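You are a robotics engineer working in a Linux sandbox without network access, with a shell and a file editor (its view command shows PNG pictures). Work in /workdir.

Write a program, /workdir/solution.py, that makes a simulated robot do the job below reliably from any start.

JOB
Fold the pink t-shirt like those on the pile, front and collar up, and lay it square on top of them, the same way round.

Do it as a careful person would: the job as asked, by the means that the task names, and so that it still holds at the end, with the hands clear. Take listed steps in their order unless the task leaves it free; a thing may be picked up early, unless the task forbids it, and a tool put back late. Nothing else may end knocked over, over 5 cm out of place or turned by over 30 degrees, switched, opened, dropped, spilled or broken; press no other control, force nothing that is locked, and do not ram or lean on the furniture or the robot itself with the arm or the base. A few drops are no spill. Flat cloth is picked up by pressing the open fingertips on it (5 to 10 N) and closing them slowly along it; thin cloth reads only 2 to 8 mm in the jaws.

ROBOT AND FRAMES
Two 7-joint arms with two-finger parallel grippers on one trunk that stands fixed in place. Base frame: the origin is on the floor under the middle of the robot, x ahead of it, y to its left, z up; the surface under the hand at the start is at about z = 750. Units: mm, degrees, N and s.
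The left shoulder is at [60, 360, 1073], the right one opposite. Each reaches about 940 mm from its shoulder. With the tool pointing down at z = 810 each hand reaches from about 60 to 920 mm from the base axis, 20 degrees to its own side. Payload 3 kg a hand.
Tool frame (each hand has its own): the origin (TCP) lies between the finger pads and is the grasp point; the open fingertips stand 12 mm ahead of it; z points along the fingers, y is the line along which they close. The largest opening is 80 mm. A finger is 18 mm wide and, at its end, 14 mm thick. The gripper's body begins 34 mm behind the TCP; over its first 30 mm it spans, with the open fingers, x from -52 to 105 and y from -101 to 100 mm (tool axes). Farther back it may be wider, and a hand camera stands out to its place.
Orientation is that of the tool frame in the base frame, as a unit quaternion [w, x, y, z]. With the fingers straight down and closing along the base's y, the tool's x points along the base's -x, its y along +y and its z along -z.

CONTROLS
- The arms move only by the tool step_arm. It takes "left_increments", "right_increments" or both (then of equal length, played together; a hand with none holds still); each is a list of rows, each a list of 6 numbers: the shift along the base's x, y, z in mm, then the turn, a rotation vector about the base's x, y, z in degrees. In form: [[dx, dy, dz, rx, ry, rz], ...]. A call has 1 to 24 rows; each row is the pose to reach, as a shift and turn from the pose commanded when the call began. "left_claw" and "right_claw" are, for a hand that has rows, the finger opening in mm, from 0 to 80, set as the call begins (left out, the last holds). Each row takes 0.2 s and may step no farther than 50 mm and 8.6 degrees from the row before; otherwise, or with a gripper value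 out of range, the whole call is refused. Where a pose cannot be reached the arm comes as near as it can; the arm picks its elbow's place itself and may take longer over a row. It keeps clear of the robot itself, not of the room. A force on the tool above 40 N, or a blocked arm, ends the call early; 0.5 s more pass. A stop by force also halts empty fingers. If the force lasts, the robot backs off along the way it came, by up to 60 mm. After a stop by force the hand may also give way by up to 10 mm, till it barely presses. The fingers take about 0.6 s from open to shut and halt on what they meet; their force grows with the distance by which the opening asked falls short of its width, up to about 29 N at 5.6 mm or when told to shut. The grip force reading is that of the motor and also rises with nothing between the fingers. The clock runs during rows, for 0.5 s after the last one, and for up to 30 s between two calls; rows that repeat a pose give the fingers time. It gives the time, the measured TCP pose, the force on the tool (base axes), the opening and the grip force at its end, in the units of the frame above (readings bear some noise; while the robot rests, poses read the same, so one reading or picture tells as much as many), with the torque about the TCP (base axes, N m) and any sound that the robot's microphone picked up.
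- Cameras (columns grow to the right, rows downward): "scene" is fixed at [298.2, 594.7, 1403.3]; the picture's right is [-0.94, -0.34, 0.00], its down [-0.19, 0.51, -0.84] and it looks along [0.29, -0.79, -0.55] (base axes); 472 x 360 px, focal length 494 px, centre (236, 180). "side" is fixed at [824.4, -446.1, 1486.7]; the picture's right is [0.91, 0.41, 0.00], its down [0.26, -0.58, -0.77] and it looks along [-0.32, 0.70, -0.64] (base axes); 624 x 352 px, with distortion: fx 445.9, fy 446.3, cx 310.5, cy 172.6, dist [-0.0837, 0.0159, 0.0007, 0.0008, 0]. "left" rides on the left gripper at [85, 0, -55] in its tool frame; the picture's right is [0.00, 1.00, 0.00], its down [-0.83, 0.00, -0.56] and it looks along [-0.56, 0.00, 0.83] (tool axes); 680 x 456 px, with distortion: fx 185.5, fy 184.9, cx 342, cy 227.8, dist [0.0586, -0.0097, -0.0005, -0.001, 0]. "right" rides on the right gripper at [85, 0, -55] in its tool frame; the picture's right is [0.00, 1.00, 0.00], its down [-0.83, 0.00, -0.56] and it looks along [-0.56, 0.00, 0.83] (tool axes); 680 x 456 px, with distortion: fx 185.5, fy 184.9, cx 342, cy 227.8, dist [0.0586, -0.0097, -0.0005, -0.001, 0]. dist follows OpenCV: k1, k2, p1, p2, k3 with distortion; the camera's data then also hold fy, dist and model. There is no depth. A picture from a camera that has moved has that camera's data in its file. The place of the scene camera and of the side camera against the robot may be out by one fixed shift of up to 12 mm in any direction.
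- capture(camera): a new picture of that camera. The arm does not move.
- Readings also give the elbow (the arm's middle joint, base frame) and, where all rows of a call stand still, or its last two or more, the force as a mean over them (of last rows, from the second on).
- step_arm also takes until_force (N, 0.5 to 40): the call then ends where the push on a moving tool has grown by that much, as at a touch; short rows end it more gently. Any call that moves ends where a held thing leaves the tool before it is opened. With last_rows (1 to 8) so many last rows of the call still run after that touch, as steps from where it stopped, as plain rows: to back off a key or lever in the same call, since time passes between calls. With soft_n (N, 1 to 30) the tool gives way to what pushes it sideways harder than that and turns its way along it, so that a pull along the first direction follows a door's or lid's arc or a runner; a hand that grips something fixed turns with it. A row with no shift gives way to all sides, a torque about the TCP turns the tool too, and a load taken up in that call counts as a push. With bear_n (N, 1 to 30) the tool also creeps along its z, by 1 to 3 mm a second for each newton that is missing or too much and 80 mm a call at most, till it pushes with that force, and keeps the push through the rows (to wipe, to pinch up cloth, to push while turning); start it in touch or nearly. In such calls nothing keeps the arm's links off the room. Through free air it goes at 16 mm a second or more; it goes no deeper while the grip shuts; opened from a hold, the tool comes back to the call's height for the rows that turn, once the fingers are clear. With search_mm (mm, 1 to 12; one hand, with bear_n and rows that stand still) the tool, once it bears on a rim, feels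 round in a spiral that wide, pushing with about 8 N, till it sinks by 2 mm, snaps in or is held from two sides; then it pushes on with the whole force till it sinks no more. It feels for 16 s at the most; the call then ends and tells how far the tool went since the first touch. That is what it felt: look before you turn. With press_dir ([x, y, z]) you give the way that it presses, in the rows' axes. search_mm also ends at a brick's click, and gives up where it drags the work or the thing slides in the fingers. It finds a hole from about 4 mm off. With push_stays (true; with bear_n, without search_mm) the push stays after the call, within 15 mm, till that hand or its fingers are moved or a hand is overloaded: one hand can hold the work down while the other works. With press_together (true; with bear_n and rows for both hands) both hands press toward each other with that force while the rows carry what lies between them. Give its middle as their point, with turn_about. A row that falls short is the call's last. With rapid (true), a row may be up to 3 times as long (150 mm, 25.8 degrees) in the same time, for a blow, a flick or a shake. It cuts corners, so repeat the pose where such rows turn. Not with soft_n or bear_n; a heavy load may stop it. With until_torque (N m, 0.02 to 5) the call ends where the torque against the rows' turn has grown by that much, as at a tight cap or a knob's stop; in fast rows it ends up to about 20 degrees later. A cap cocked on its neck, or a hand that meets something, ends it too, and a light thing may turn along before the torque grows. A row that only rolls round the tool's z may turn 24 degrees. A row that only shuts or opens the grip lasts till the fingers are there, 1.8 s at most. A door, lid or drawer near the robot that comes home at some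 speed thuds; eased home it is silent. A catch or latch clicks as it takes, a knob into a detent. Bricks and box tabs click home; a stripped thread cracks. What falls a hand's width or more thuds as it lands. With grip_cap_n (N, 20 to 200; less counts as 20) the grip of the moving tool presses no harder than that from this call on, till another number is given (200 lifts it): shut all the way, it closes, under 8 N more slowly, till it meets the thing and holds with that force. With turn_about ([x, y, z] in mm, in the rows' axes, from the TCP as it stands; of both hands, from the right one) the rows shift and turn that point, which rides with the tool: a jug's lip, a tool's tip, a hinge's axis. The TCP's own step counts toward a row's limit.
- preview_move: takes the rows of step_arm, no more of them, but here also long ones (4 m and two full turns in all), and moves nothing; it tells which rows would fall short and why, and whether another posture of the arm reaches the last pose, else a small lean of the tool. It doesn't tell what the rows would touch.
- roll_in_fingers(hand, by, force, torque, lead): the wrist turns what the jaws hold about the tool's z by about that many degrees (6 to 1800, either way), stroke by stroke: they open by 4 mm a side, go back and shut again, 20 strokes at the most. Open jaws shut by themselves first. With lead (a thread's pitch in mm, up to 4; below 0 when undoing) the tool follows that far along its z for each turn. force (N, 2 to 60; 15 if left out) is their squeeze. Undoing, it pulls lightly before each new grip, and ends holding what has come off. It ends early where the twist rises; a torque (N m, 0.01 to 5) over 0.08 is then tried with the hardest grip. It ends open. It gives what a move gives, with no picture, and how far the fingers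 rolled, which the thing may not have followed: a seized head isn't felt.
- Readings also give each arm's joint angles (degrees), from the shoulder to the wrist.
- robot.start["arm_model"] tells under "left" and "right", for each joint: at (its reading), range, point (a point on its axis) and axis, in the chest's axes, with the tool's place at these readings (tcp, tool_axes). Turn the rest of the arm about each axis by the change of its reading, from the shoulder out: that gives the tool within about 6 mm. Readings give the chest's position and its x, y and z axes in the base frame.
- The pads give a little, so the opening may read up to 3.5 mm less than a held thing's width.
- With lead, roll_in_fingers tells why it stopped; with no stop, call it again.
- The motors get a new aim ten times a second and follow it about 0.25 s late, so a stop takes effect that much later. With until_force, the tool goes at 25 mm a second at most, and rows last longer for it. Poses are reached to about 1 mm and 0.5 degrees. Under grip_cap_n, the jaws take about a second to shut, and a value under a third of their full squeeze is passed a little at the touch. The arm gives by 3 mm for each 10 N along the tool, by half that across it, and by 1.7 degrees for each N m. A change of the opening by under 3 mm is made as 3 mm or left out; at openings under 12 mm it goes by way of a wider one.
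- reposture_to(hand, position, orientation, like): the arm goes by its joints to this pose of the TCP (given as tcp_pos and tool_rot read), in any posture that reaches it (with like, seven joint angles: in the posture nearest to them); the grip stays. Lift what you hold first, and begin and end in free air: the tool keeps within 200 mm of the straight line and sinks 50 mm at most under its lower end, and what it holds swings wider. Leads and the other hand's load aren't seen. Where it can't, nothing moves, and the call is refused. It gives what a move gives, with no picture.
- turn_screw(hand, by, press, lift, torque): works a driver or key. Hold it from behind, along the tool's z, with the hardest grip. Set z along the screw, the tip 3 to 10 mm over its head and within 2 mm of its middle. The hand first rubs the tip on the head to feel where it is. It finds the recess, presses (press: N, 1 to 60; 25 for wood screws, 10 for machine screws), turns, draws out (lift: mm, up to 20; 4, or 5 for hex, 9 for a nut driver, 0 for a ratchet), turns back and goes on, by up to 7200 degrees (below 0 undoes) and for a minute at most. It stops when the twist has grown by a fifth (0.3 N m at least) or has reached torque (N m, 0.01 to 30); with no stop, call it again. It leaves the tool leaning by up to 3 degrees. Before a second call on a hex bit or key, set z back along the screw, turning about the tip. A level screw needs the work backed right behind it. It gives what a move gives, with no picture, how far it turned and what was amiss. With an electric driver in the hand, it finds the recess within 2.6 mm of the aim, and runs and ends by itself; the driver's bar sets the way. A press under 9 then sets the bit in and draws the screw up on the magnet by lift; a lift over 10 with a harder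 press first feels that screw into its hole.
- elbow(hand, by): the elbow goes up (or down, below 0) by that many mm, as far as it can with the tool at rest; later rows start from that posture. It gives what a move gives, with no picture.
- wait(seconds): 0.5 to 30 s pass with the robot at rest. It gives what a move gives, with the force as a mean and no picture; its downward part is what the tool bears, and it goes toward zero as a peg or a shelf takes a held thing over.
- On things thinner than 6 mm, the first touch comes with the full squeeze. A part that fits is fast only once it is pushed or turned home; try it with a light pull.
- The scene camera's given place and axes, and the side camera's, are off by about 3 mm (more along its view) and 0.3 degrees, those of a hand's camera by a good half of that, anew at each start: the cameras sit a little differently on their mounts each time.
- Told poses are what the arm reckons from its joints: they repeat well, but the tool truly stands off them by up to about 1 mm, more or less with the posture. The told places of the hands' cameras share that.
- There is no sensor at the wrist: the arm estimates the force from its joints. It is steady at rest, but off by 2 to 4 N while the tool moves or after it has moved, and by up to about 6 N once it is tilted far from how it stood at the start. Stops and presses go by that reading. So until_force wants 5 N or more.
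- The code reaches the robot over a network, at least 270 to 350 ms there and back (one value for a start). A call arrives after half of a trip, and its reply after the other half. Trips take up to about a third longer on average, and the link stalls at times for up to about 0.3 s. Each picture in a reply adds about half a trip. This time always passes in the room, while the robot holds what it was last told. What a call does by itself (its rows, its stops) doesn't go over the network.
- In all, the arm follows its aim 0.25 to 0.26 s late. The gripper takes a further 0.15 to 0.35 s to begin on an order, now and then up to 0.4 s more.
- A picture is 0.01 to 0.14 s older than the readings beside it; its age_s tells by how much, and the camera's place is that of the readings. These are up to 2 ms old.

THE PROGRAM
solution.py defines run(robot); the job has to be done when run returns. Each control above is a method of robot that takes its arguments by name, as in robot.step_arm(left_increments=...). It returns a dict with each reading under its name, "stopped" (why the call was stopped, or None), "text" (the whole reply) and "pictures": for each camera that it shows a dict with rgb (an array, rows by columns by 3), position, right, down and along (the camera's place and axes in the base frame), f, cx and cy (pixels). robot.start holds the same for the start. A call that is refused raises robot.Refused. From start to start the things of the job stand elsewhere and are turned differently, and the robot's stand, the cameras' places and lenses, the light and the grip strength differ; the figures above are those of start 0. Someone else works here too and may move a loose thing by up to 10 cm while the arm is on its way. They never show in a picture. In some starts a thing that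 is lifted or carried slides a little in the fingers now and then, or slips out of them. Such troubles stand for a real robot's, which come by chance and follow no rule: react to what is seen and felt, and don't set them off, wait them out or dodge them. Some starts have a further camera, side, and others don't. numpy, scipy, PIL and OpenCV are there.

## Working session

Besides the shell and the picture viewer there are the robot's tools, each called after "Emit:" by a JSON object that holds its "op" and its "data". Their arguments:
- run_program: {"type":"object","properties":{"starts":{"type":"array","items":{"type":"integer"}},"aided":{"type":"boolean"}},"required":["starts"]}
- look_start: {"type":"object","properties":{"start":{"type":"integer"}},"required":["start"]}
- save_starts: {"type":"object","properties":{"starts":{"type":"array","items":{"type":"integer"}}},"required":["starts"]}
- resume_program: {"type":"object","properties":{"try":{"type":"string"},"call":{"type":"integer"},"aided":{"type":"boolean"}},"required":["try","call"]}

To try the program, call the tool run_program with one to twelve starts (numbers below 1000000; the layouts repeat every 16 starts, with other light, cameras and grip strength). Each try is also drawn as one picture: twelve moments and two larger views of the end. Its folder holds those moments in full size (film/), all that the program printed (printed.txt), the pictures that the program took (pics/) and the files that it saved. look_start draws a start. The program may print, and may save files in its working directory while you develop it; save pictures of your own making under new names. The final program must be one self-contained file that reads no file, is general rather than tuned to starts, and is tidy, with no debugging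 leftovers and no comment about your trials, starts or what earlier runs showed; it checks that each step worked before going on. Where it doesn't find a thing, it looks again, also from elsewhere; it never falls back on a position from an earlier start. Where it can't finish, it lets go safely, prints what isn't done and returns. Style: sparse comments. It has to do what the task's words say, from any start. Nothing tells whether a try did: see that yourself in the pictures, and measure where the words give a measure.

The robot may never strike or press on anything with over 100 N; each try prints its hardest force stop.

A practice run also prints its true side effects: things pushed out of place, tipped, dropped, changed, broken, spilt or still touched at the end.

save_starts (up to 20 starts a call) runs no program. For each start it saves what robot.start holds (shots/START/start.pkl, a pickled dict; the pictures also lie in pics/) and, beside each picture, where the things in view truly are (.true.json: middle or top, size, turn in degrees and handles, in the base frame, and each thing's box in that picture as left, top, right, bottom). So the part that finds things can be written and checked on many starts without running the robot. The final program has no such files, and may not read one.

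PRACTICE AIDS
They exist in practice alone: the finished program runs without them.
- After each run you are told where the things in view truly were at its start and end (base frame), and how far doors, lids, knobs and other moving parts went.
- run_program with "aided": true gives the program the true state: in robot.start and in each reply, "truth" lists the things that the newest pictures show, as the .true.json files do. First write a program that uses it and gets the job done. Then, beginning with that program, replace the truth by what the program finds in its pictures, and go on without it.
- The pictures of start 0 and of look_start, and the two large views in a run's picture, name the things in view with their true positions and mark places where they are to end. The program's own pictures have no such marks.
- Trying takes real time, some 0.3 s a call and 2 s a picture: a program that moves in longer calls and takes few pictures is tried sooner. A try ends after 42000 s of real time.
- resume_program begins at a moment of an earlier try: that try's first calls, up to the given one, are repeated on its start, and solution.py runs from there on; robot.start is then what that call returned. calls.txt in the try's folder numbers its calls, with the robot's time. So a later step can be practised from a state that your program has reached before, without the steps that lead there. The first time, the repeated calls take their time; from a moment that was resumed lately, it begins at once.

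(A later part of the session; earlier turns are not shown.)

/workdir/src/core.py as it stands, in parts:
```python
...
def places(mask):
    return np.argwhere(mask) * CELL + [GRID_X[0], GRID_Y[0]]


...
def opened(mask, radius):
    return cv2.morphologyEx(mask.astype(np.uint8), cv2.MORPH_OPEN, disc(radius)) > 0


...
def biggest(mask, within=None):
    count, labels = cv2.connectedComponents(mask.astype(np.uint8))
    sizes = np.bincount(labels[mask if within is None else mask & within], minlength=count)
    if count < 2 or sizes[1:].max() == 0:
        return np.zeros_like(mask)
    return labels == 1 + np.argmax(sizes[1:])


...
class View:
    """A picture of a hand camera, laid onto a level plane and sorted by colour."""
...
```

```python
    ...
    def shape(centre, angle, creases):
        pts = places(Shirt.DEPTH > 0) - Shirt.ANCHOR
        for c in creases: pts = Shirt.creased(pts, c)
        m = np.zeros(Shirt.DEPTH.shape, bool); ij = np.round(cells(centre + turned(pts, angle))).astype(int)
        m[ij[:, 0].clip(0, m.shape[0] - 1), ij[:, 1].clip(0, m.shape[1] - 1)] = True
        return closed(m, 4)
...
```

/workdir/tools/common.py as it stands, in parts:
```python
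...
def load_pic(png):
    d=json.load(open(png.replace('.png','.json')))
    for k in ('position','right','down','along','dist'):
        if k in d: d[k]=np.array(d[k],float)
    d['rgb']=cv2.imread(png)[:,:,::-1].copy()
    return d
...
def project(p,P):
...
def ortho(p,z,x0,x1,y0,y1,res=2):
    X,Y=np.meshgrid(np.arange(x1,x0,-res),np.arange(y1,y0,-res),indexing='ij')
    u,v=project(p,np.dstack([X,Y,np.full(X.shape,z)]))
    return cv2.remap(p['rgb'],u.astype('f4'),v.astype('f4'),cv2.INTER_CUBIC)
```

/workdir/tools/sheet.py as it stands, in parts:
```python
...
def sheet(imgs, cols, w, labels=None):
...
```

Emit:
{"op": "run_program", "data": {"starts": [192,193,194,195,196,197,198,199,200,201,202,203]}}

```text
start 192: the program ran to its end; ended at 185 s after 75 calls; force stops 0; side effects: none; picture: runs/025_start192/film.png
truly, at the start (base frame, mm): pink t-shirt middle [602.0, 41.0, 772.0], its own corners (two of the hem, then the upper outer ends) [[549.0, 24.0, 753.0], [607.0, 46.0, 752.0], [627.0, -25.0, 751.0], [574.0, 160.0, 751.0]], the middle of its top edge [652.0, 69.0, 752.0], 22% lying open; folded teal t-shirt middle [540.0, -415.0, 781.0], turned -89.0 degrees; folded cream t-shirt middle [550.0, -411.0, 760.0], turned -91.0 degrees
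truly, at the end (base frame, mm): pink t-shirt middle [526.0, -414.0, 807.0], its own corners (two of the hem, then the upper outer ends) [[602.0, -345.0, 793.0], [621.0, -474.0, 794.0], [556.0, -377.0, 811.0], [557.0, -438.0, 798.0]], the middle of its top edge [649.0, -425.0, 793.0], 26% lying open; folded teal t-shirt middle [540.0, -415.0, 781.0], turned -89.0 degrees; folded cream t-shirt middle [550.0, -411.0, 760.0], turned -91.0 degrees; perforated press basket middle [605.0, -660.0, 775.0], turned -90.0 degrees; black press plate middle [495.0, -675.0, 765.0], turned -90.0 degrees; pomegranate half middle [390.0, -685.0, 763.0], turned -90.0 degrees; steel juice pan middle [588.0, -775.0, 760.0], turned -90.0 degrees; white drain disc middle [455.0, -775.0, 754.0], turned -90.0 degrees
truly, parts that move: door lever turns from 0 (shut) to 40 (open) degrees: -0 at the start, -0 to -0 on the way, -0 at the end

start 193: the program ran to its end; ended at 482 s after 173 calls; force stops 0; side effects: none; picture: runs/025_start193/film.png
truly, at the start (base frame, mm): pink t-shirt middle [644.0, 26.0, 772.0], its own corners (two of the hem, then the upper outer ends) [[592.0, 6.0, 753.0], [649.0, 31.0, 752.0], [672.0, -38.0, 751.0], [608.0, 144.0, 751.0]], the middle of its top edge [692.0, 57.0, 752.0], 22% lying open; folded teal t-shirt middle [640.0, -415.0, 781.0], turned -89.0 degrees; folded cream t-shirt middle [650.0, -411.0, 760.0], turned -91.0 degrees
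truly, at the end (base frame, mm): pink t-shirt middle [640.0, -422.0, 807.0], its own corners (two of the hem, then the upper outer ends) [[751.0, -353.0, 802.0], [743.0, -504.0, 792.0], [651.0, -393.0, 806.0], [666.0, -425.0, 821.0]], the middle of its top edge [753.0, -413.0, 810.0], 27% lying open; folded teal t-shirt middle [640.0, -415.0, 781.0], turned -89.0 degrees; folded cream t-shirt middle [650.0, -411.0, 760.0], turned -91.0 degrees; perforated press basket middle [705.0, -660.0, 775.0], turned -90.0 degrees; black press plate middle [595.0, -675.0, 765.0], turned -90.0 degrees; pomegranate half middle [490.0, -685.0, 763.0], turned -90.0 degrees; steel juice pan middle [688.0, -775.0, 760.0], turned -90.0 degrees; white drain disc middle [555.0, -775.0, 754.0], turned -90.0 degrees
Starting again: the cloth slipped out
Starting again: the cloth slipped out

start 194: the program ran to its end; ended at 226 s after 90 calls; force stops 1, the hardest at 40 N; side effects: none; picture: runs/025_start194/film.png
truly, at the start (base frame, mm): pink t-shirt middle [646.0, -221.0, 772.0], its own corners (two of the hem, then the upper outer ends) [[605.0, -259.0, 753.0], [648.0, -214.0, 752.0], [696.0, -270.0, 751.0], [569.0, -125.0, 751.0]], the middle of its top edge [679.0, -174.0, 752.0], 21% lying open; light switch rocker middle [986.0, -50.0, 1193.0], turned to 7.0 degrees (shut -7.0, open 7.0); folded teal t-shirt middle [540.0, -664.0, 781.0], turned -89.0 degrees
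truly, at the end (base frame, mm): pink t-shirt middle [520.0, -667.0, 806.0], its own corners (two of the hem, then the upper outer ends) [[590.0, -612.0, 805.0], [641.0, -733.0, 815.0], [527.0, -624.0, 799.0], [539.0, -703.0, 801.0]], the middle of its top edge [637.0, -649.0, 793.0], 27% lying open; folded teal t-shirt middle [540.0, -664.0, 781.0], turned -89.0 degrees; folded cream t-shirt middle [550.0, -660.0, 760.0], turned -91.0 degrees; perforated press basket middle [605.0, -910.0, 775.0], turned -90.0 degrees; black press plate middle [495.0, -925.0, 765.0], turned -90.0 degrees; pomegranate half middle [390.0, -935.0, 763.0], turned -90.0 degrees; steel juice pan middle [588.0, -1025.0, 760.0], turned -90.0 degrees; white drain disc middle [455.0, -1025.0, 754.0], turned -90.0 degrees
truly, parts that move: light switch rocker turns from -7 (shut) to 7 (open) degrees: 7 at the start, 7 to 7 on the way, 7 at the end; door lever turns from 0 (shut) to 40 (open) degrees: -0 at the start, -0 to -0 on the way, -0 at the end

start 195: the program ran to its end; ended at 196 s after 80 calls; force stops 0; side effects: none; picture: runs/025_start195/film.png
truly, at the start (base frame, mm): pink t-shirt middle [610.0, -245.0, 772.0], its own corners (two of the hem, then the upper outer ends) [[574.0, -287.0, 753.0], [611.0, -238.0, 752.0], [666.0, -287.0, 751.0], [522.0, -159.0, 752.0]], the middle of its top edge [637.0, -193.0, 752.0], 22% lying open; folded teal t-shirt middle [540.0, -665.0, 781.0], turned -89.0 degrees; folded cream t-shirt middle [550.0, -661.0, 760.0], turned -91.0 degrees
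truly, at the end (base frame, mm): pink t-shirt middle [523.0, -668.0, 806.0], its own corners (two of the hem, then the upper outer ends) [[636.0, -637.0, 796.0], [635.0, -751.0, 807.0], [529.0, -622.0, 809.0], [551.0, -722.0, 806.0]], the middle of its top edge [632.0, -649.0, 794.0], 25% lying open; folded teal t-shirt middle [540.0, -665.0, 781.0], turned -89.0 degrees; folded cream t-shirt middle [550.0, -661.0, 760.0], turned -91.0 degrees; perforated press basket middle [605.0, -910.0, 775.0], turned -90.0 degrees; black press plate middle [495.0, -925.0, 765.0], turned -90.0 degrees; pomegranate half middle [390.0, -935.0, 763.0], turned -90.0 degrees; steel juice pan middle [588.0, -1025.0, 760.0], turned -90.0 degrees; white drain disc middle [455.0, -1025.0, 754.0], turned -90.0 degrees
truly, parts that move: door lever turns from 0 (shut) to 40 (open) degrees: -0 at the start, -0 to -0 on the way, -0 at the end

start 196: the program ran to its end; ended at 757 s after 284 calls; force stops 0; side effects: none; picture: runs/025_start196/film.png
truly, at the start (base frame, mm): pink t-shirt middle [727.0, 237.0, 772.0], its own corners (two of the hem, then the upper outer ends) [[698.0, 190.0, 753.0], [727.0, 244.0, 752.0], [789.0, 204.0, 751.0], [626.0, 308.0, 752.0]], the middle of its top edge [745.0, 292.0, 752.0], 22% lying open; folded teal t-shirt middle [958.0, -53.0, 781.0], turned -44.0 degrees
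truly, at the end (base frame, mm): pink t-shirt middle [746.0, 285.0, 764.0], its own corners (two of the hem, then the upper outer ends) [[653.0, 120.0, 768.0], [630.0, 142.0, 752.0], [681.0, 395.0, 753.0], [760.0, 332.0, 751.0]], the middle of its top edge [884.0, 444.0, 752.0], 41% lying open; light switch rocker middle [838.0, 697.0, 1193.0], turned to 7.0 degrees (shut -7.0, open 7.0)
truly, parts that move: light switch rocker turns from -7 (shut) to 7 (open) degrees: 7 at the start, 7 to 7 on the way, 7 at the end
Starting again: the cloth slipped out
Folding again: it is not smooth
Not done: the pink t-shirt could not be spread out for folding

start 197: the program ran to its end; ended at 202 s after 81 calls; force stops 0; side effects: none; picture: runs/025_start197/film.png
truly, at the start (base frame, mm): pink t-shirt middle [587.0, -282.0, 772.0], its own corners (two of the hem, then the upper outer ends) [[532.0, -290.0, 753.0], [592.0, -278.0, 752.0], [601.0, -351.0, 751.0], [577.0, -159.0, 751.0]], the middle of its top edge [641.0, -261.0, 752.0], 22% lying open; folded teal t-shirt middle [540.0, -714.0, 781.0], turned -89.0 degrees
truly, at the end (base frame, mm): pink t-shirt middle [538.0, -717.0, 807.0], its own corners (two of the hem, then the upper outer ends) [[632.0, -666.0, 796.0], [620.0, -774.0, 799.0], [566.0, -683.0, 811.0], [573.0, -754.0, 805.0]], the middle of its top edge [659.0, -696.0, 789.0], 26% lying open; folded teal t-shirt middle [540.0, -714.0, 781.0], turned -89.0 degrees; folded cream t-shirt middle [550.0, -710.0, 760.0], turned -91.0 degrees; perforated press basket middle [605.0, -960.0, 775.0], turned -90.0 degrees; black press plate middle [495.0, -975.0, 765.0], turned -90.0 degrees; pomegranate half middle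 [390.0, -985.0, 763.0], turned -90.0 degrees; steel juice pan middle [588.0, -1075.0, 760.0], turned -90.0 degrees; white drain disc middle [455.0, -1075.0, 754.0], turned -90.0 degrees
truly, parts that move: door lever turns from 0 (shut) to 40 (open) degrees: -0 at the start, -0 to -0 on the way, -0 at the end

start 198: the program ran to its end; ended at 175 s after 71 calls; force stops 0; side effects: none; picture: runs/025_start198/film.png
truly, at the start (base frame, mm): pink t-shirt middle [650.0, -221.0, 772.0], its own corners (two of the hem, then the upper outer ends) [[607.0, -256.0, 753.0], [653.0, -215.0, 752.0], [698.0, -273.0, 751.0], [579.0, -121.0, 751.0]], the middle of its top edge [686.0, -176.0, 752.0], 22% lying open; folded teal t-shirt middle [590.0, -614.0, 781.0], turned -89.0 degrees; folded cream t-shirt middle [600.0, -610.0, 760.0], turned -91.0 degrees
truly, at the end (base frame, mm): pink t-shirt middle [573.0, -616.0, 805.0], its own corners (two of the hem, then the upper outer ends) [[665.0, -555.0, 795.0], [664.0, -690.0, 800.0], [580.0, -582.0, 801.0], [613.0, -633.0, 801.0]], the middle of its top edge [696.0, -615.0, 793.0], 26% lying open; folded teal t-shirt middle [590.0, -614.0, 781.0], turned -89.0 degrees; folded cream t-shirt middle [600.0, -610.0, 760.0], turned -91.0 degrees; perforated press basket middle [655.0, -860.0, 775.0], turned -90.0 degrees; black press plate middle [545.0, -875.0, 765.0], turned -90.0 degrees; pomegranate half middle [440.0, -885.0, 763.0], turned -90.0 degrees; steel juice pan middle [638.0, -975.0, 760.0], turned -90.0 degrees; white drain disc middle [505.0, -975.0, 754.0], turned -90.0 degrees

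start 199: the program ran to its end; ended at 158 s after 63 calls; force stops 0; side effects: none; picture: runs/025_start199/film.png
truly, at the start (base frame, mm): pink t-shirt middle [570.0, -221.0, 772.0], its own corners (two of the hem, then the upper outer ends) [[520.0, -246.0, 753.0], [574.0, -215.0, 752.0], [605.0, -282.0, 751.0], [522.0, -108.0, 751.0]], the middle of its top edge [615.0, -184.0, 752.0], 22% lying open; folded teal t-shirt middle [540.0, -614.0, 781.0], turned -89.0 degrees; folded cream t-shirt middle [550.0, -610.0, 760.0], turned -91.0 degrees
truly, at the end (base frame, mm): pink t-shirt middle [529.0, -616.0, 805.0], its own corners (two of the hem, then the upper outer ends) [[632.0, -530.0, 804.0], [639.0, -679.0, 793.0], [535.0, -590.0, 803.0], [545.0, -665.0, 800.0]], the middle of its top edge [646.0, -607.0, 793.0], 28% lying open; folded teal t-shirt middle [540.0, -614.0, 781.0], turned -89.0 degrees; folded cream t-shirt middle [550.0, -610.0, 760.0], turned -91.0 degrees; perforated press basket middle [605.0, -860.0, 775.0], turned -90.0 degrees; black press plate middle [495.0, -875.0, 765.0], turned -90.0 degrees; pomegranate half middle [390.0, -885.0, 763.0], turned -90.0 degrees; steel juice pan middle [588.0, -975.0, 760.0], turned -90.0 degrees; white drain disc middle [455.0, -975.0, 754.0], turned -90.0 degrees

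start 200: the program ran to its end; ended at 442 s after 169 calls; force stops 0; side effects: none; picture: runs/025_start200/film.png
truly, at the start (base frame, mm): pink t-shirt middle [642.0, 240.0, 772.0], its own corners (two of the hem, then the upper outer ends) [[606.0, 198.0, 753.0], [644.0, 247.0, 752.0], [698.0, 198.0, 751.0], [554.0, 326.0, 751.0]], the middle of its top edge [669.0, 292.0, 752.0], 22% lying open; folded teal t-shirt middle [887.0, -124.0, 781.0], turned -44.0 degrees; folded cream t-shirt middle [891.0, -114.0, 760.0], turned -46.0 degrees
truly, at the end (base frame, mm): pink t-shirt middle [863.0, -120.0, 807.0], its own corners (two of the hem, then the upper outer ends) [[914.0, -11.0, 799.0], [961.0, -71.0, 800.0], [841.0, -79.0, 809.0], [914.0, -123.0, 805.0]], the middle of its top edge [959.0, -67.0, 799.0], 25% lying open; folded teal t-shirt middle [878.0, -110.0, 781.0], turned -45.0 degrees; folded cream t-shirt middle [913.0, -131.0, 760.0], turned -46.0 degrees; pomegranate half middle [972.0, -421.0, 763.0], turned -45.0 degrees
truly, parts that move: door lever turns from 0 (shut) to 40 (open) degrees: -0 at the start, -0 to -0 on the way, -0 at the end

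start 201: the program ran to its end; ended at 429 s after 175 calls; force stops 0; side effects: none; picture: runs/025_start201/film.png
truly, at the start (base frame, mm): pink t-shirt middle [644.0, -182.0, 772.0], its own corners (two of the hem, then the upper outer ends) [[598.0, -213.0, 753.0], [648.0, -175.0, 752.0], [687.0, -237.0, 751.0], [582.0, -75.0, 751.0]], the middle of its top edge [684.0, -139.0, 752.0], 22% lying open; folded teal t-shirt middle [590.0, -664.0, 781.0], turned -89.0 degrees; folded cream t-shirt middle [600.0, -660.0, 760.0], turned -91.0 degrees
truly, at the end (base frame, mm): pink t-shirt middle [718.0, -276.0, 759.0], its own corners (two of the hem, then the upper outer ends) [[773.0, -45.0, 760.0], [542.0, -115.0, 752.0], [541.0, -445.0, 751.0], [864.0, -303.0, 768.0]], the middle of its top edge [709.0, -333.0, 752.0], 66% lying open
truly, parts that move: door lever turns from 0 (shut) to 40 (open) degrees: -0 at the start, -0 to -0 on the way, -0 at the end
Folding again: it is not smooth
Starting again: the arms would meet
Starting again: the arms would meet
Starting again: the arms would meet
Starting again: the arms would meet
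Not done: the arms cannot get at the pink t-shirt

start 202: the program ran to its end; ended at 157 s after 64 calls; force stops 0; side effects: none; picture: runs/025_start202/film.png
truly, at the start (base frame, mm): pink t-shirt middle [550.0, -251.0, 772.0], its own corners (two of the hem, then the upper outer ends) [[496.0, -264.0, 753.0], [555.0, -246.0, 752.0], [570.0, -318.0, 751.0], [529.0, -130.0, 752.0]], the middle of its top edge [602.0, -226.0, 752.0], 22% lying open; folded teal t-shirt middle [490.0, -614.0, 781.0], turned -89.0 degrees; folded cream t-shirt middle [500.0, -610.0, 760.0], turned -91.0 degrees
truly, at the end (base frame, mm): pink t-shirt middle [479.0, -612.0, 806.0], its own corners (two of the hem, then the upper outer ends) [[558.0, -566.0, 800.0], [597.0, -676.0, 797.0], [474.0, -571.0, 810.0], [499.0, -620.0, 806.0]], the middle of its top edge [592.0, -592.0, 794.0], 25% lying open; folded teal t-shirt middle [490.0, -614.0, 781.0], turned -89.0 degrees; folded cream t-shirt middle [500.0, -610.0, 760.0], turned -91.0 degrees; perforated press basket middle [555.0, -860.0, 775.0], turned -90.0 degrees; black press plate middle [445.0, -875.0, 765.0], turned -90.0 degrees; pomegranate half middle [340.0, -885.0, 763.0], turned -90.0 degrees; steel juice pan middle [538.0, -975.0, 760.0], turned -90.0 degrees; white drain disc middle [405.0, -975.0, 754.0], turned -90.0 degrees
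truly, parts that move: door lever turns from 0 (shut) to 40 (open) degrees: -0 at the start, -0 to -0 on the way, -0 at the end

start 203: the program ran to its end; ended at 172 s after 71 calls; force stops 0; side effects: none; picture: runs/025_start203/film.png
truly, at the start (base frame, mm): pink t-shirt middle [590.0, -245.0, 772.0], its own corners (two of the hem, then the upper outer ends) [[537.0, -264.0, 753.0], [594.0, -240.0, 752.0], [617.0, -310.0, 751.0], [557.0, -127.0, 752.0]], the middle of its top edge [639.0, -215.0, 752.0], 22% lying open; folded teal t-shirt middle [490.0, -615.0, 781.0], turned -89.0 degrees; folded cream t-shirt middle [500.0, -611.0, 760.0], turned -91.0 degrees
truly, at the end (base frame, mm): pink t-shirt middle [478.0, -620.0, 807.0], its own corners (two of the hem, then the upper outer ends) [[595.0, -576.0, 793.0], [574.0, -633.0, 793.0], [487.0, -573.0, 810.0], [512.0, -639.0, 813.0]], the middle of its top edge [581.0, -621.0, 793.0], 23% lying open; folded teal t-shirt middle [490.0, -615.0, 781.0], turned -89.0 degrees; folded cream t-shirt middle [500.0, -611.0, 760.0], turned -91.0 degrees; perforated press basket middle [555.0, -860.0, 775.0], turned -90.0 degrees; black press plate middle [445.0, -875.0, 765.0], turned -90.0 degrees; pomegranate half middle [340.0, -885.0, 763.0], turned -90.0 degrees; steel juice pan middle [538.0, -975.0, 760.0], turned -90.0 degrees; white drain disc middle [405.0, -975.0, 754.0], turned -90.0 degrees
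```

```bash
cd /workdir; for s in 192 196 200 201; do ls runs/025_start$s; ls runs/025_start$s/pics | wc -l; done; cat runs/025_start201/calls.txt | tail -40 | cut -c1-220; cat tools/common.py; ls tools
```

```text
calls.txt
film
film.png
pics
printed.txt
solution.py
50
calls.txt
film
film.png
pics
printed.txt
solution.py
144
calls.txt
film
film.png
pics
printed.txt
solution.py
96
calls.txt
film
film.png
pics
printed.txt
solution.py
98
136 352.0 s capture
137 354.8 s step_arm
138 360.6 s step_arm
139 363.7 s step_arm
140 367.2 s step_arm
141 370.8 s step_arm
142 374.0 s step_arm
143 374.3 s capture
144 374.8 s capture
145 379.7 s step_arm
146 380.7 s step_arm
147 381.7 s step_arm
148 383.5 s step_arm
149 386.8 s step_arm
150 389.4 s step_arm
151 394.3 s step_arm
152 398.3 s step_arm
153 398.6 s capture
154 399.1 s capture
155 401.6 s step_arm
156 403.1 s step_arm
157 404.4 s step_arm
158 405.7 s step_arm
159 406.0 s capture
160 406.5 s capture
161 408.9 s step_arm
162 410.4 s step_arm
163 412.3 s step_arm
164 413.5 s step_arm
165 413.8 s capture
166 414.4 s capture
167 416.7 s step_arm
168 418.9 s step_arm
169 420.1 s step_arm
170 422.1 s step_arm
171 422.4 s capture
172 422.9 s capture
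173 426.0 s step_arm
174 427.6 s step_arm
175 428.9 s step_arm
import json, pickle, glob, numpy as np, cv2
def load_pic(png):
    d=json.load(open(png.replace('.png','.json')))
    for k in ('position','right','down','along','dist'):
        if k in d: d[k]=np.array(d[k],float)
    d['rgb']=cv2.imread(png)[:,:,::-1].copy()
    return d
def start(s): return pickle.load(open(f'/workdir/shots/{s}/start.pkl','rb'))
def truth(s):
    T={}
    for f in glob.glob(f'/workdir/shots/{s}/pics/*.true.json'):
        for t in json.load(open(f))['things']: T[t['name']]=t
    return T
def project(p,P):
    d=np.asarray(P,float)-p['position']
    z=d@p['along']; ok=z>1; z=np.where(ok,z,1)
    x=d@p['right']/z; y=d@p['down']/z
    r2=x*x+y*y
    if 'dist' in p:
        k1,k2,p1,p2,k3=p['dist']; g=1+r2*(k1+r2*(k2+r2*k3))
        x,y=x*g+2*p1*x*y+p2*(r2+2*x*x),y*g+p1*(r2+2*y*y)+2*p2*x*y
    ok&=r2<5.5
    return np.where(ok,p['cx']+p['f']*x,-99),np.where(ok,p['cy']+p.get('fy',p['f'])*y,-99)
def ortho(p,z,x0,x1,y0,y1,res=2):
    X,Y=np.meshgrid(np.arange(x1,x0,-res),np.arange(y1,y0,-res),indexing='ij')
    u,v=project(p,np.dstack([X,Y,np.full(X.shape,z)]))
    return cv2.remap(p['rgb'],u.astype('f4'),v.astype('f4'),cv2.INTER_CUBIC)
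after.py
caps.py
clear.py
common.py
crest.py
crest2.py
data.py
decide.py
dry.py
fit_test.py
hemf.py
margins.py
mc.py
model.py
packets.py
piletrack.py
profile.py
raw.py
reflaw.py
replay.py
seq.py
sheet.py
slips.py
stacks.py
stackstat.py
stereo.py
strip.py
top.py
topz.py
trail.py
tri.py
walls.py
```

```bash
cd /workdir; mkdir -p v; ls runs/025_start192/pics | tail -8; ls runs/025_start192/film; cat tools/top.py; echo ----; cat tools/seq.py; echo ----; cat tools/replay.py; echo ---; cat src/debug.py
```

```text
084_right.json
084_right.png
095_right.json
095_right.png
097_right.json
097_right.png
099_right.json
099_right.png
00_0s.png
01_16s.png
02_38s.png
03_51s.png
04_63s.png
05_75s.png
06_96s.png
07_108s.png
08_124s.png
09_141s.png
10_170s.png
11_185s.png
import sys,pickle; sys.path.insert(0,'/workdir/tools')
from common import *; from sheet import sheet
def top(f,res=1.2,size=660,z=755,centre=None,marks=True):
    p,t=pickle.load(open(f,'rb'))
    if centre is None:
        sys.path.insert(0,'/workdir/src'); import core
        v=core.View(p); m=core.biggest(core.opened(v.pink,8)); P=core.places(m)
        centre=np.round((P.min(0)+P.max(0))/2,-1) if len(P) else np.array([600,-200])
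    x0,x1,y0,y1=centre[0]-size/2,centre[0]+size/2,centre[1]-size/2,centre[1]+size/2
    im=ortho(p,z,x0,x1,y0,y1,res)[:,:,::-1].copy()
    im=np.clip(im*(150/np.percentile(im,85)),0,255).astype(np.uint8)
    px=lambda q:(int((y1-q[1])/res),int((x1-q[0])/res))
    for x in range(int(x0//100+1)*100,int(x1),100):
        cv2.putText(im,str(x),(0,px((x,0))[1]+4),0,0.35,(255,255,255),1)
        for y in range(int(y0//100+1)*100,int(y1),100): cv2.circle(im,px((x,y)),1,(255,255,255),-1)
    for y in range(int(y0//100+1)*100,int(y1),100): cv2.putText(im,str(y),(px((0,y))[0]-12,im.shape[0]-3),0,0.35,(255,255,255),1)
    if t and marks:
        for q,c in zip(t['own_corners']+[t['neck']],[(255,0,0),(255,255,0),(0,255,0),(0,255,255),(0,0,0)]): cv2.circle(im,px(q),3,c,1)
    return im
if __name__=='__main__':
    cols,w=int(sys.argv[1]),int(sys.argv[2]); fs=sys.argv[3:]
    cv2.imwrite('/workdir/v/a.png',sheet([top(f,660/w) for f in fs],cols,w,[f.split('start')[-1][:-4] for f in fs]))
----
# seq.py RUN start: one line per look, with the step that led to it
import sys,re
for s in sys.argv[2:]:
    out=[];prev='';t=0
    for l in open('/workdir/runs/%s_start%s/log.txt'%(sys.argv[1],s)):
        m=re.match(r'#(\d+) (\S+) t=([\d.]+)',l)
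        if m:
            t=float(m[3])
            if not m[2].startswith('look'): prev=m[2].split('<')[0]
            elif 'stroke' in m[2]: prev='stroke'
        m=re.match(r'#(\d+) cap right',l)
        if m: out.append('%s#%s@%d'%(prev[:7],m[1],t))
        if 'TRUNK' in l: out.append('(T%s)'%l.split()[2])
        if 'front' in l and 'True' in l: out.append('F')
        if 'MISHAP' in l: out.append('!!'+l[9:25])
    print(s,*out)
----
# replay.py RUN start:cap ... : the spreading decision on saved pictures
import sys,pickle,glob,os,numpy as np
sys.path.insert(0,'/workdir/tools')
from dry import Fake
src=''.join(open('/workdir/src/%s.py'%n).read() for n in('core','shirt','job')); exec(src)
def views(run,s,n):
    d='/workdir/runs/%s_start%s/'%(run,s)
    l=pickle.load(open(d+'cap%03d_left.pkl'%(n-1),'rb')); r=pickle.load(open(d+'cap%03d_right.pkl'%n,'rb'))
    return [View(l[0]),View(r[0])], r[1]
JOBS={}
def job(run,s):
    if (run,s) not in JOBS:
        j=Job(Fake(int(s))); j.table=Table(j.views+views(run,s,3)[0]); JOBS[run,s]=j
    return JOBS[run,s]
if __name__=='__main__':
  run=sys.argv[1]
  for a in sys.argv[2:]:
    s,n=a.split(':'); j=job(run,s); j.views,t=views(run,s,int(n)); m=j.cloth(j.views); sh=Shirt(m)
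    print(a,'err %.1f area %d'%(sh.error,area(m)/1e3),'crease',sh.crease.round(),'scale',sh.scale.round(2))
    for name,p in(('hem',HEM),('slv',SLEEVE)):
        for side in(1,-1):
            pt=mirrored(p,side); g=sh.place(pt); tip=tip_near(m,g,g-sh.edge.mean(axis=0)); twin=pt-2*sh.beyond(pt)*direction(sh.crease[0])
            T=np.array(t['own_corners'])[:,:2]; d=np.linalg.norm(T-tip,axis=1)
            print('   ',name,g.round(),'tip',tip.round(),'ang %d'%corner_angle(m,tip),'cov %d %d'%(sample(Shirt.DEPTH,twin+Shirt.ANCHOR,-200),sh.beyond(pt)),'ok' if sh.corner(pt) is not None else '--','true',d.argmin(),int(d.min()),'space %d'%j.table.space(tip))
        c=[sh.corner(mirrored(p,side)) for side in(1,-1)]
        if all(x is not None for x in c): print('    margin',max(pair_margin(*c,850),pair_margin(*c[::-1],850)).round(), np.linalg.norm(c[0]-c[1]).round())
---


import re, os, time, pickle, sys, traceback
START = int((re.findall(r'start(\d+)', os.getcwd()) or [os.environ.get('START', 0)])[-1])
REAL = 'runs' in os.getcwd()
LOG = open('log.txt', 'w') if REAL else sys.stdout
def log(*a): print(*[str(np.round(x, 1).tolist()).replace(', ', ',').replace('.0,', ',').replace('.0]', ']') if isinstance(x, (np.ndarray, np.floating, float)) else x for x in a], file=LOG, flush=True)
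class Cap(BaseException): pass
class Spy:
    cap = 1e9; peek = False; prev = ''
    def __init__(s, robot):
        s.r = robot; s.start = robot.start; s.Refused = robot.Refused; s.t = robot.start.get('t', 0); s.shirt = None; s.n = 0; s.last = robot.start
        s.note(robot.start)
    def note(s, r):
        for t in r.get('truth') or []:
            if 'pink' in t['name']: s.shirt = t
    def where(s):
        f = sys._getframe(2); names = []
        while f and f.f_code.co_name not in ('work', 'run'):
            if f.f_code.co_name not in ('move', 'wrapped', 'picture', '<listcomp>', 'step_arm'): names.append(f.f_code.co_name)
            f = f.f_back
        return '<'.join(names[:2])
    def step_arm(s, **a):
        if s.t > s.cap: raise Cap()
        hs = [h for h in HANDS if h + '_increments' in a]; w = s.where()
        if s.peek:
            opening = [h for h in hs if a.get(h + '_claw', 0) > 0 and s.last[h + '_finger_gap'] < 28]
            for cam in s.peek(w, opening, s.prev): s.capture(cam, 'peek')
        s.prev = w
        t = time.time(); r = s.r.step_arm(**a); s.n += 1; s.last = r
        log('#%d %s t=%.1f +%.1f %dr %.0fs' % (s.n, w, r['t'], r['t'] - s.t, len(a[hs[0] + '_increments']), time.time() - t),
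            ' | '.join('%s %s f%s g%.1f j3=%d' % (h[0], np.round(r[h + '_tcp_pos']).astype(int).tolist(), np.round(r[h + '_force']).astype(int).tolist(), r[h + '_finger_gap'], r[h + '_joint angles'][2]) for h in hs).replace(', ', ','), (r['stopped'] or '')[:110])
        s.t = r['t']; return r
    def preview_move(s, **a):
        r = s.r.preview_move(**a); s.n += 1; log('#%d preview' % s.n, r['text'][:260].replace('\n', ' ')); return r
    def reposture_to(s, **a):
        s.n += 1
        try: r = s.r.reposture_to(**a)
        except s.Refused as e: log('reposture refused', str(e)[:150]); raise
        log('#%d reposture' % s.n, a['hand'], r['t'] - s.t, np.array(r[a['hand'] + '_joint angles'])); s.t = r['t']; s.last = r; return r
    def capture(s, camera, tag='cap'):
        r = s.r.capture(camera=camera); s.n += 1; s.note(r)
        if camera not in r['pictures']: return r
        if REAL: pickle.dump((r['pictures'][camera], s.shirt), open('%s%03d_%s.pkl' % (tag, s.n, camera), 'wb'))
        if s.shirt and r.get('truth') and (camera != 'left' or 'flaws' in s.where()):
            log('#%d %s' % (s.n, tag), camera, np.array(s.shirt['own_corners']), 'neck', np.array(s.shirt['neck']), 'open', str(s.shirt['lies_open']), 'top', s.shirt['top_z'])
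        return r
    def __getattr__(s, k): return getattr(s.r, k)
def after(cls, name, fn):
    old = getattr(cls, name)
    def wrapped(self, *a, **k):
        r = old(self, *a, **k); fn(self, r, *a); return r
    setattr(cls, name, wrapped)
after(Shirt, '__init__', lambda s, r, *a: log('  SHIRT err', s.error, s.centre, s.angle, 'scale', s.scale * 100, 'crease', s.crease, 'area', area(s.mask) / 1e3))
after(Trunk, '__init__', lambda s, r, *a: log('  TRUNK err', s.error, s.centre, s.angle, 'scale', s.scale * 100))
after(Slab, '__init__', lambda s, r, *a: isinstance(s, Pile) or log('  SLAB', s.centre, 'angle', s.angle, 'LxW', s.length, s.width, 'over', s.overhang, 'fill', s.fill * 100))
after(Pile, '__init__', lambda s, r, *a: log('  PILE', s.centre, 'angle', s.angle, 'LxW', s.length, s.width))
after(Table, 'best_place', lambda s, r, *a: log('  place', r[0], r[1], r[2]))
after(Job, 'front_up', lambda s, r, *a: log('  front', r))
after(Job, 'sleeve_fold', lambda s, r, *a: log('  sleeve', a[1], r[0].xy, r[1], r[2]))
after(Job, 'hem_fold', lambda s, r, *a: log('  hemfold', a[1], r[0].xy, r[1], r[2]))
import builtins
def print(*a, **k):
    if a and str(a[0]).endswith('again:'): log('  MISHAP', str(a[1])[:150])
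    else: builtins.print(*a, **k)
def run(robot):
    robot = Spy(robot); setup(robot); t = time.time()
    try: robot.job = Job(robot); robot.job.work(); end = 'done'
    except Trouble as e: end = 'trouble ' + str(e)
    except Cap: end = 'cap'
    except Exception: end = 'crash'; log(traceback.format_exc())
    log(end); print(end, round(robot.t), round(time.time() - t))
after(Job, 'flaws', lambda s, r, *a: log('  FLAWS', r))
after(Slab, 'furrows', lambda s, r, *a: log('  furrows', r * 100))
after(Job, 'lay_by_corners', lambda s, r, *a: log('  laid', a[2]))
```

View /workdir/runs/025_start192/film.png

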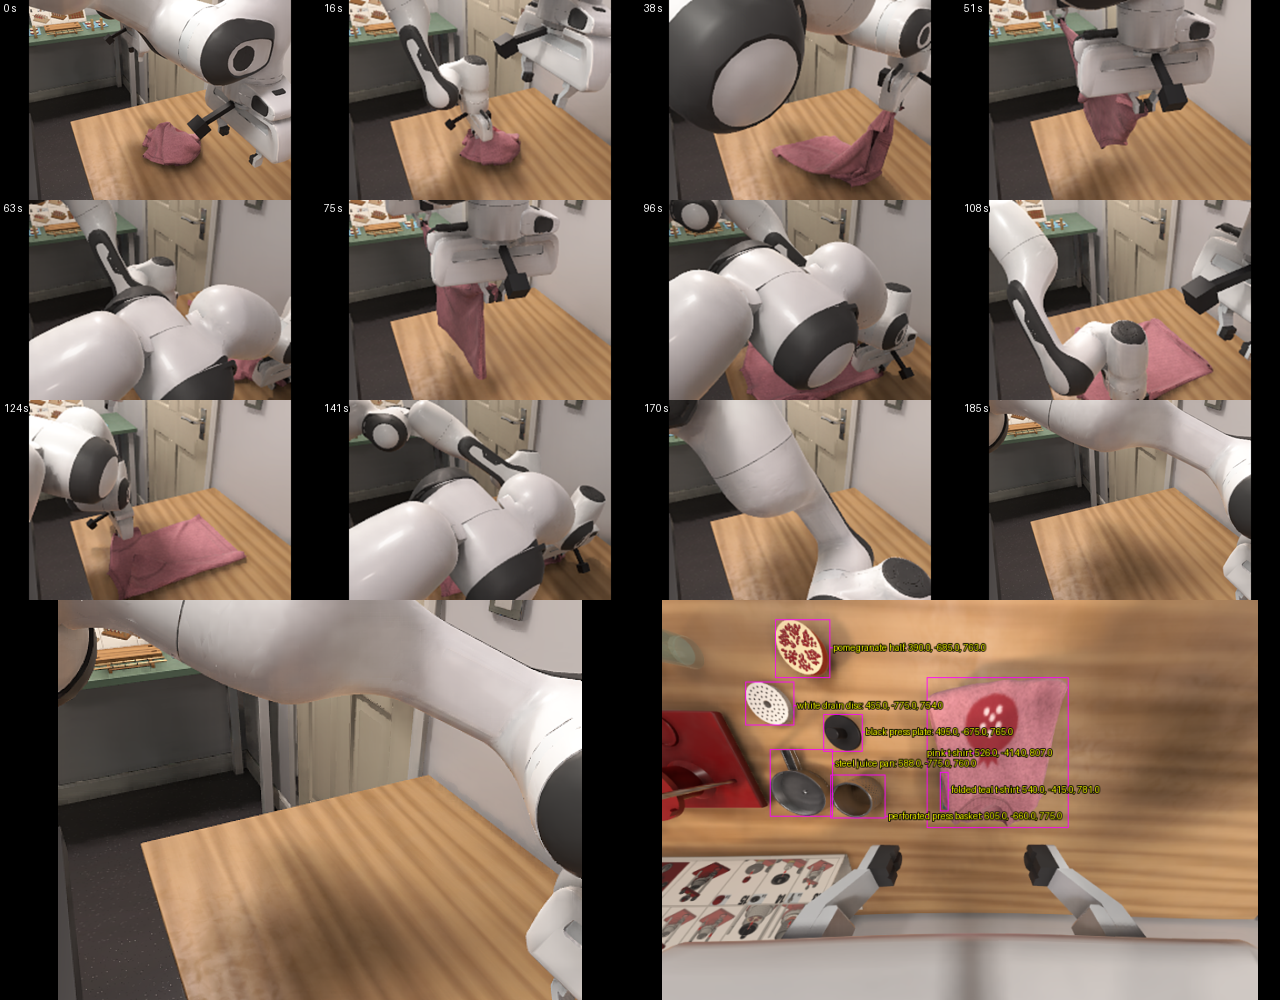

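```bash
cd /workdir; cat tools/sheet.py; cat > tools/ends.py <<'E'
# ends.py RUN starts: final inspection pictures, flattened, with the true pile outline and a 25 mm band
import sys; sys.path.insert(0,'/workdir/tools')
from common import *; from sheet import sheet
PILE={0:(540,-415),12:(540,-415),1:(640,-415),2:(540,-664),3:(540,-665),5:(540,-714),6:(590,-614),7:(540,-614),9:(590,-664),10:(490,-614),11:(490,-615),14:(490,-614),13:(640,-614),15:(640,-664),4:(958,-53),8:(887,-124)}
def flat(p,c,ang,z,size=340,res=0.8):
    a=np.array([np.cos(np.radians(ang)),np.sin(np.radians(ang))]); n=np.array([-a[1],a[0]])
    U,V=np.meshgrid(np.arange(size/2,-size/2,-res),np.arange(size/2,-size/2,-res),indexing='ij')
    P=np.array(c)+U[...,None]*a+V[...,None]*n
    u,v=project(p,np.dstack([P,np.full(U.shape,z)]))
    im=cv2.remap(p['rgb'],u.astype('f4'),v.astype('f4'),cv2.INTER_CUBIC)[:,:,::-1].copy()
    im=np.clip(im*(170/np.percentile(im,85)),0,255).astype(np.uint8)
    m=im.shape[0]/2
    for g,col in((0,(255,255,255)),(25,(0,255,255))):
        cv2.rectangle(im,(int(m-(94.5+g)/res),int(m-(114.5+g)/res)),(int(m+(94.5+g)/res),int(m+(114.5+g)/res)),col,1)
    return im
if __name__=='__main__':
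    run=sys.argv[1]; ims=[];names=[]
    for a in sys.argv[2:]:
        s,k,*c=a.split(':') if ':' in a else (a,'-1')
        fs=sorted(glob.glob('/workdir/runs/%s_start%s/pics/*.png'%(run,s)))
        f=fs[int(k)] if k.startswith('-') else [x for x in fs if x.split('/')[-1].startswith('%03d'%int(k))][0]
        L=int(s)%16
        ims.append(flat(load_pic(f),[float(x) for x in c] or PILE[L],46 if L in(4,8) else 1,800)); names.append(s+' '+f.split('/')[-1][:-4])
    cv2.imwrite('/workdir/v/a.png',sheet(ims,4 if len(ims)>6 else 3,425,names))
E
python tools/ends.py 025 192 193 194 195 197 198 199 200:-1:878:-110 202 203
```

```text
import sys, cv2, numpy as np
def sheet(imgs, cols, w, labels=None):
    ims=[]
    for i,im in enumerate(imgs):
        if isinstance(im,str): im=cv2.imread(im)
        if im is None: im=np.zeros((10,15,3),np.uint8)
        if im.ndim==2: im=cv2.cvtColor(im,cv2.COLOR_GRAY2BGR)
        im=cv2.resize(im,(w,int(im.shape[0]*w/im.shape[1])),interpolation=cv2.INTER_AREA if w<im.shape[1] else cv2.INTER_CUBIC)
        if labels: cv2.putText(im,str(labels[i]),(4,16),0,0.5,(0,255,255),1,cv2.LINE_AA)
        ims.append(im)
    h=max(i.shape[0] for i in ims)
    rows=(len(ims)+cols-1)//cols
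    out=np.zeros((rows*h,cols*w,3),np.uint8)
    for i,im in enumerate(ims):
        out[i//cols*h:i//cols*h+im.shape[0],i%cols*w:(i%cols+1)*w]=im
    return out
if __name__=='__main__':
    out,cols,w=sys.argv[1],int(sys.argv[2]),int(sys.argv[3])
    fs=sys.argv[4:]
    cv2.imwrite(out,sheet(fs,cols,w,['/'.join(f.split('/')[-3:]).replace('pics/','').replace('.png','') for f in fs]))
```

View /workdir/v/a.png

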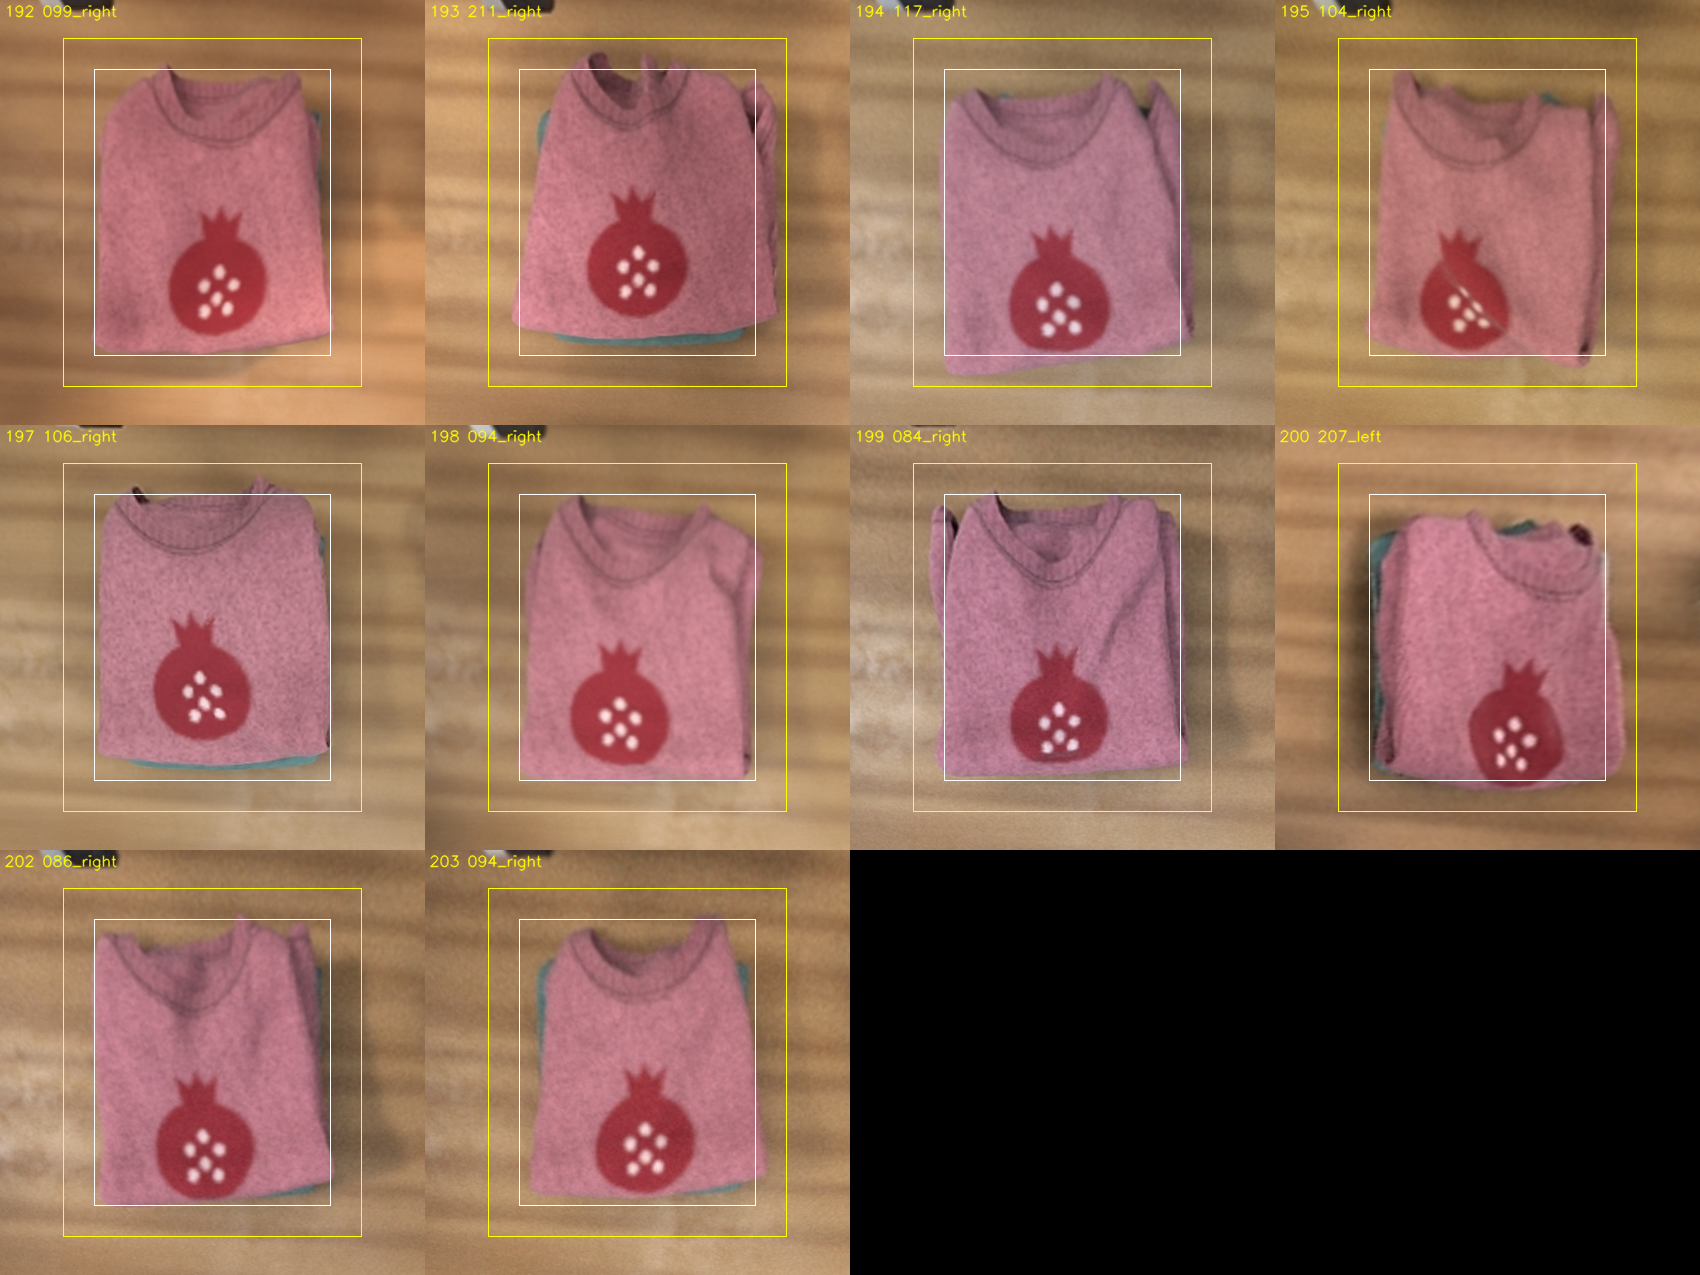

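```bash
cd /workdir; cat > tools/story.py <<'E'
# story.py RUN start [from to]: every right-hand look flattened (with the left one where it is missing)
import sys; sys.path.insert(0,'/workdir/tools'); sys.path.insert(0,'/workdir/src')
from common import *; from sheet import sheet
import core
def flat(p,size=760,res=2.4,z=757):
    v=core.View(p); m=core.biggest(core.opened(v.pink&~v.wood,8)); P=core.places(m)
    c=np.round((P.min(0)+P.max(0))/2,-1) if len(P)>500 else p['position'][:2]
    x0,x1,y0,y1=c[0]-size/2,c[0]+size/2,c[1]-size/2,c[1]+size/2
    im=ortho(p,z,x0,x1,y0,y1,res)[:,:,::-1].copy()
    im=np.clip(im*(150/max(np.percentile(im,85),1)),0,255).astype(np.uint8)
    px=lambda q:(int((y1-q[1])/res),int((x1-q[0])/res))
    for x in range(int(x0//200+1)*200,int(x1),200): cv2.putText(im,str(x),(0,px((x,0))[1]+4),0,0.35,(255,255,255),1)
    for y in range(int(y0//200+1)*200,int(y1),200): cv2.putText(im,str(y),(px((0,y))[0]-12,im.shape[0]-3),0,0.35,(255,255,255),1)
    return im
def captures(run,s):
    d='/workdir/runs/%s_start%s/'%(run,s)
    calls=[l.split() for l in open(d+'calls.txt') if 'capture' in l]
    fs=[f for f in sorted(glob.glob(d+'pics/*.png')) if not f.split('/')[-1].startswith('000')]
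    return [(int(c[0]),float(c[1]),f) for c,f in zip(calls,fs)]
if __name__=='__main__':
    run,s=sys.argv[1:3]; lo,hi=(float(x) for x in (sys.argv[3:5] or (0,1e4)))
    C=captures(run,s); keep=[c for i,c in enumerate(C) if lo<=c[1]<=hi and not(i+1<len(C) and C[i+1][0]==c[0]+1)]
    cv2.imwrite('/workdir/v/a.png',sheet([flat(load_pic(f)) for _,_,f in keep],6,300,['#%d %ds %s'%(n,t,f.split('/')[-1][:5]) for n,t,f in keep]))
E
ls runs/025_start201/pics | head -12; grep -c capture runs/025_start201/calls.txt; ls runs/025_start201/pics/*.png | wc -l; python tools/story.py 025 201
```

```text
000_left.json
000_left.png
000_right.json
000_right.png
000_scene.json
000_scene.png
000_side.json
000_side.png
002_left.json
002_left.png
003_right.json
003_right.png
45
49
```

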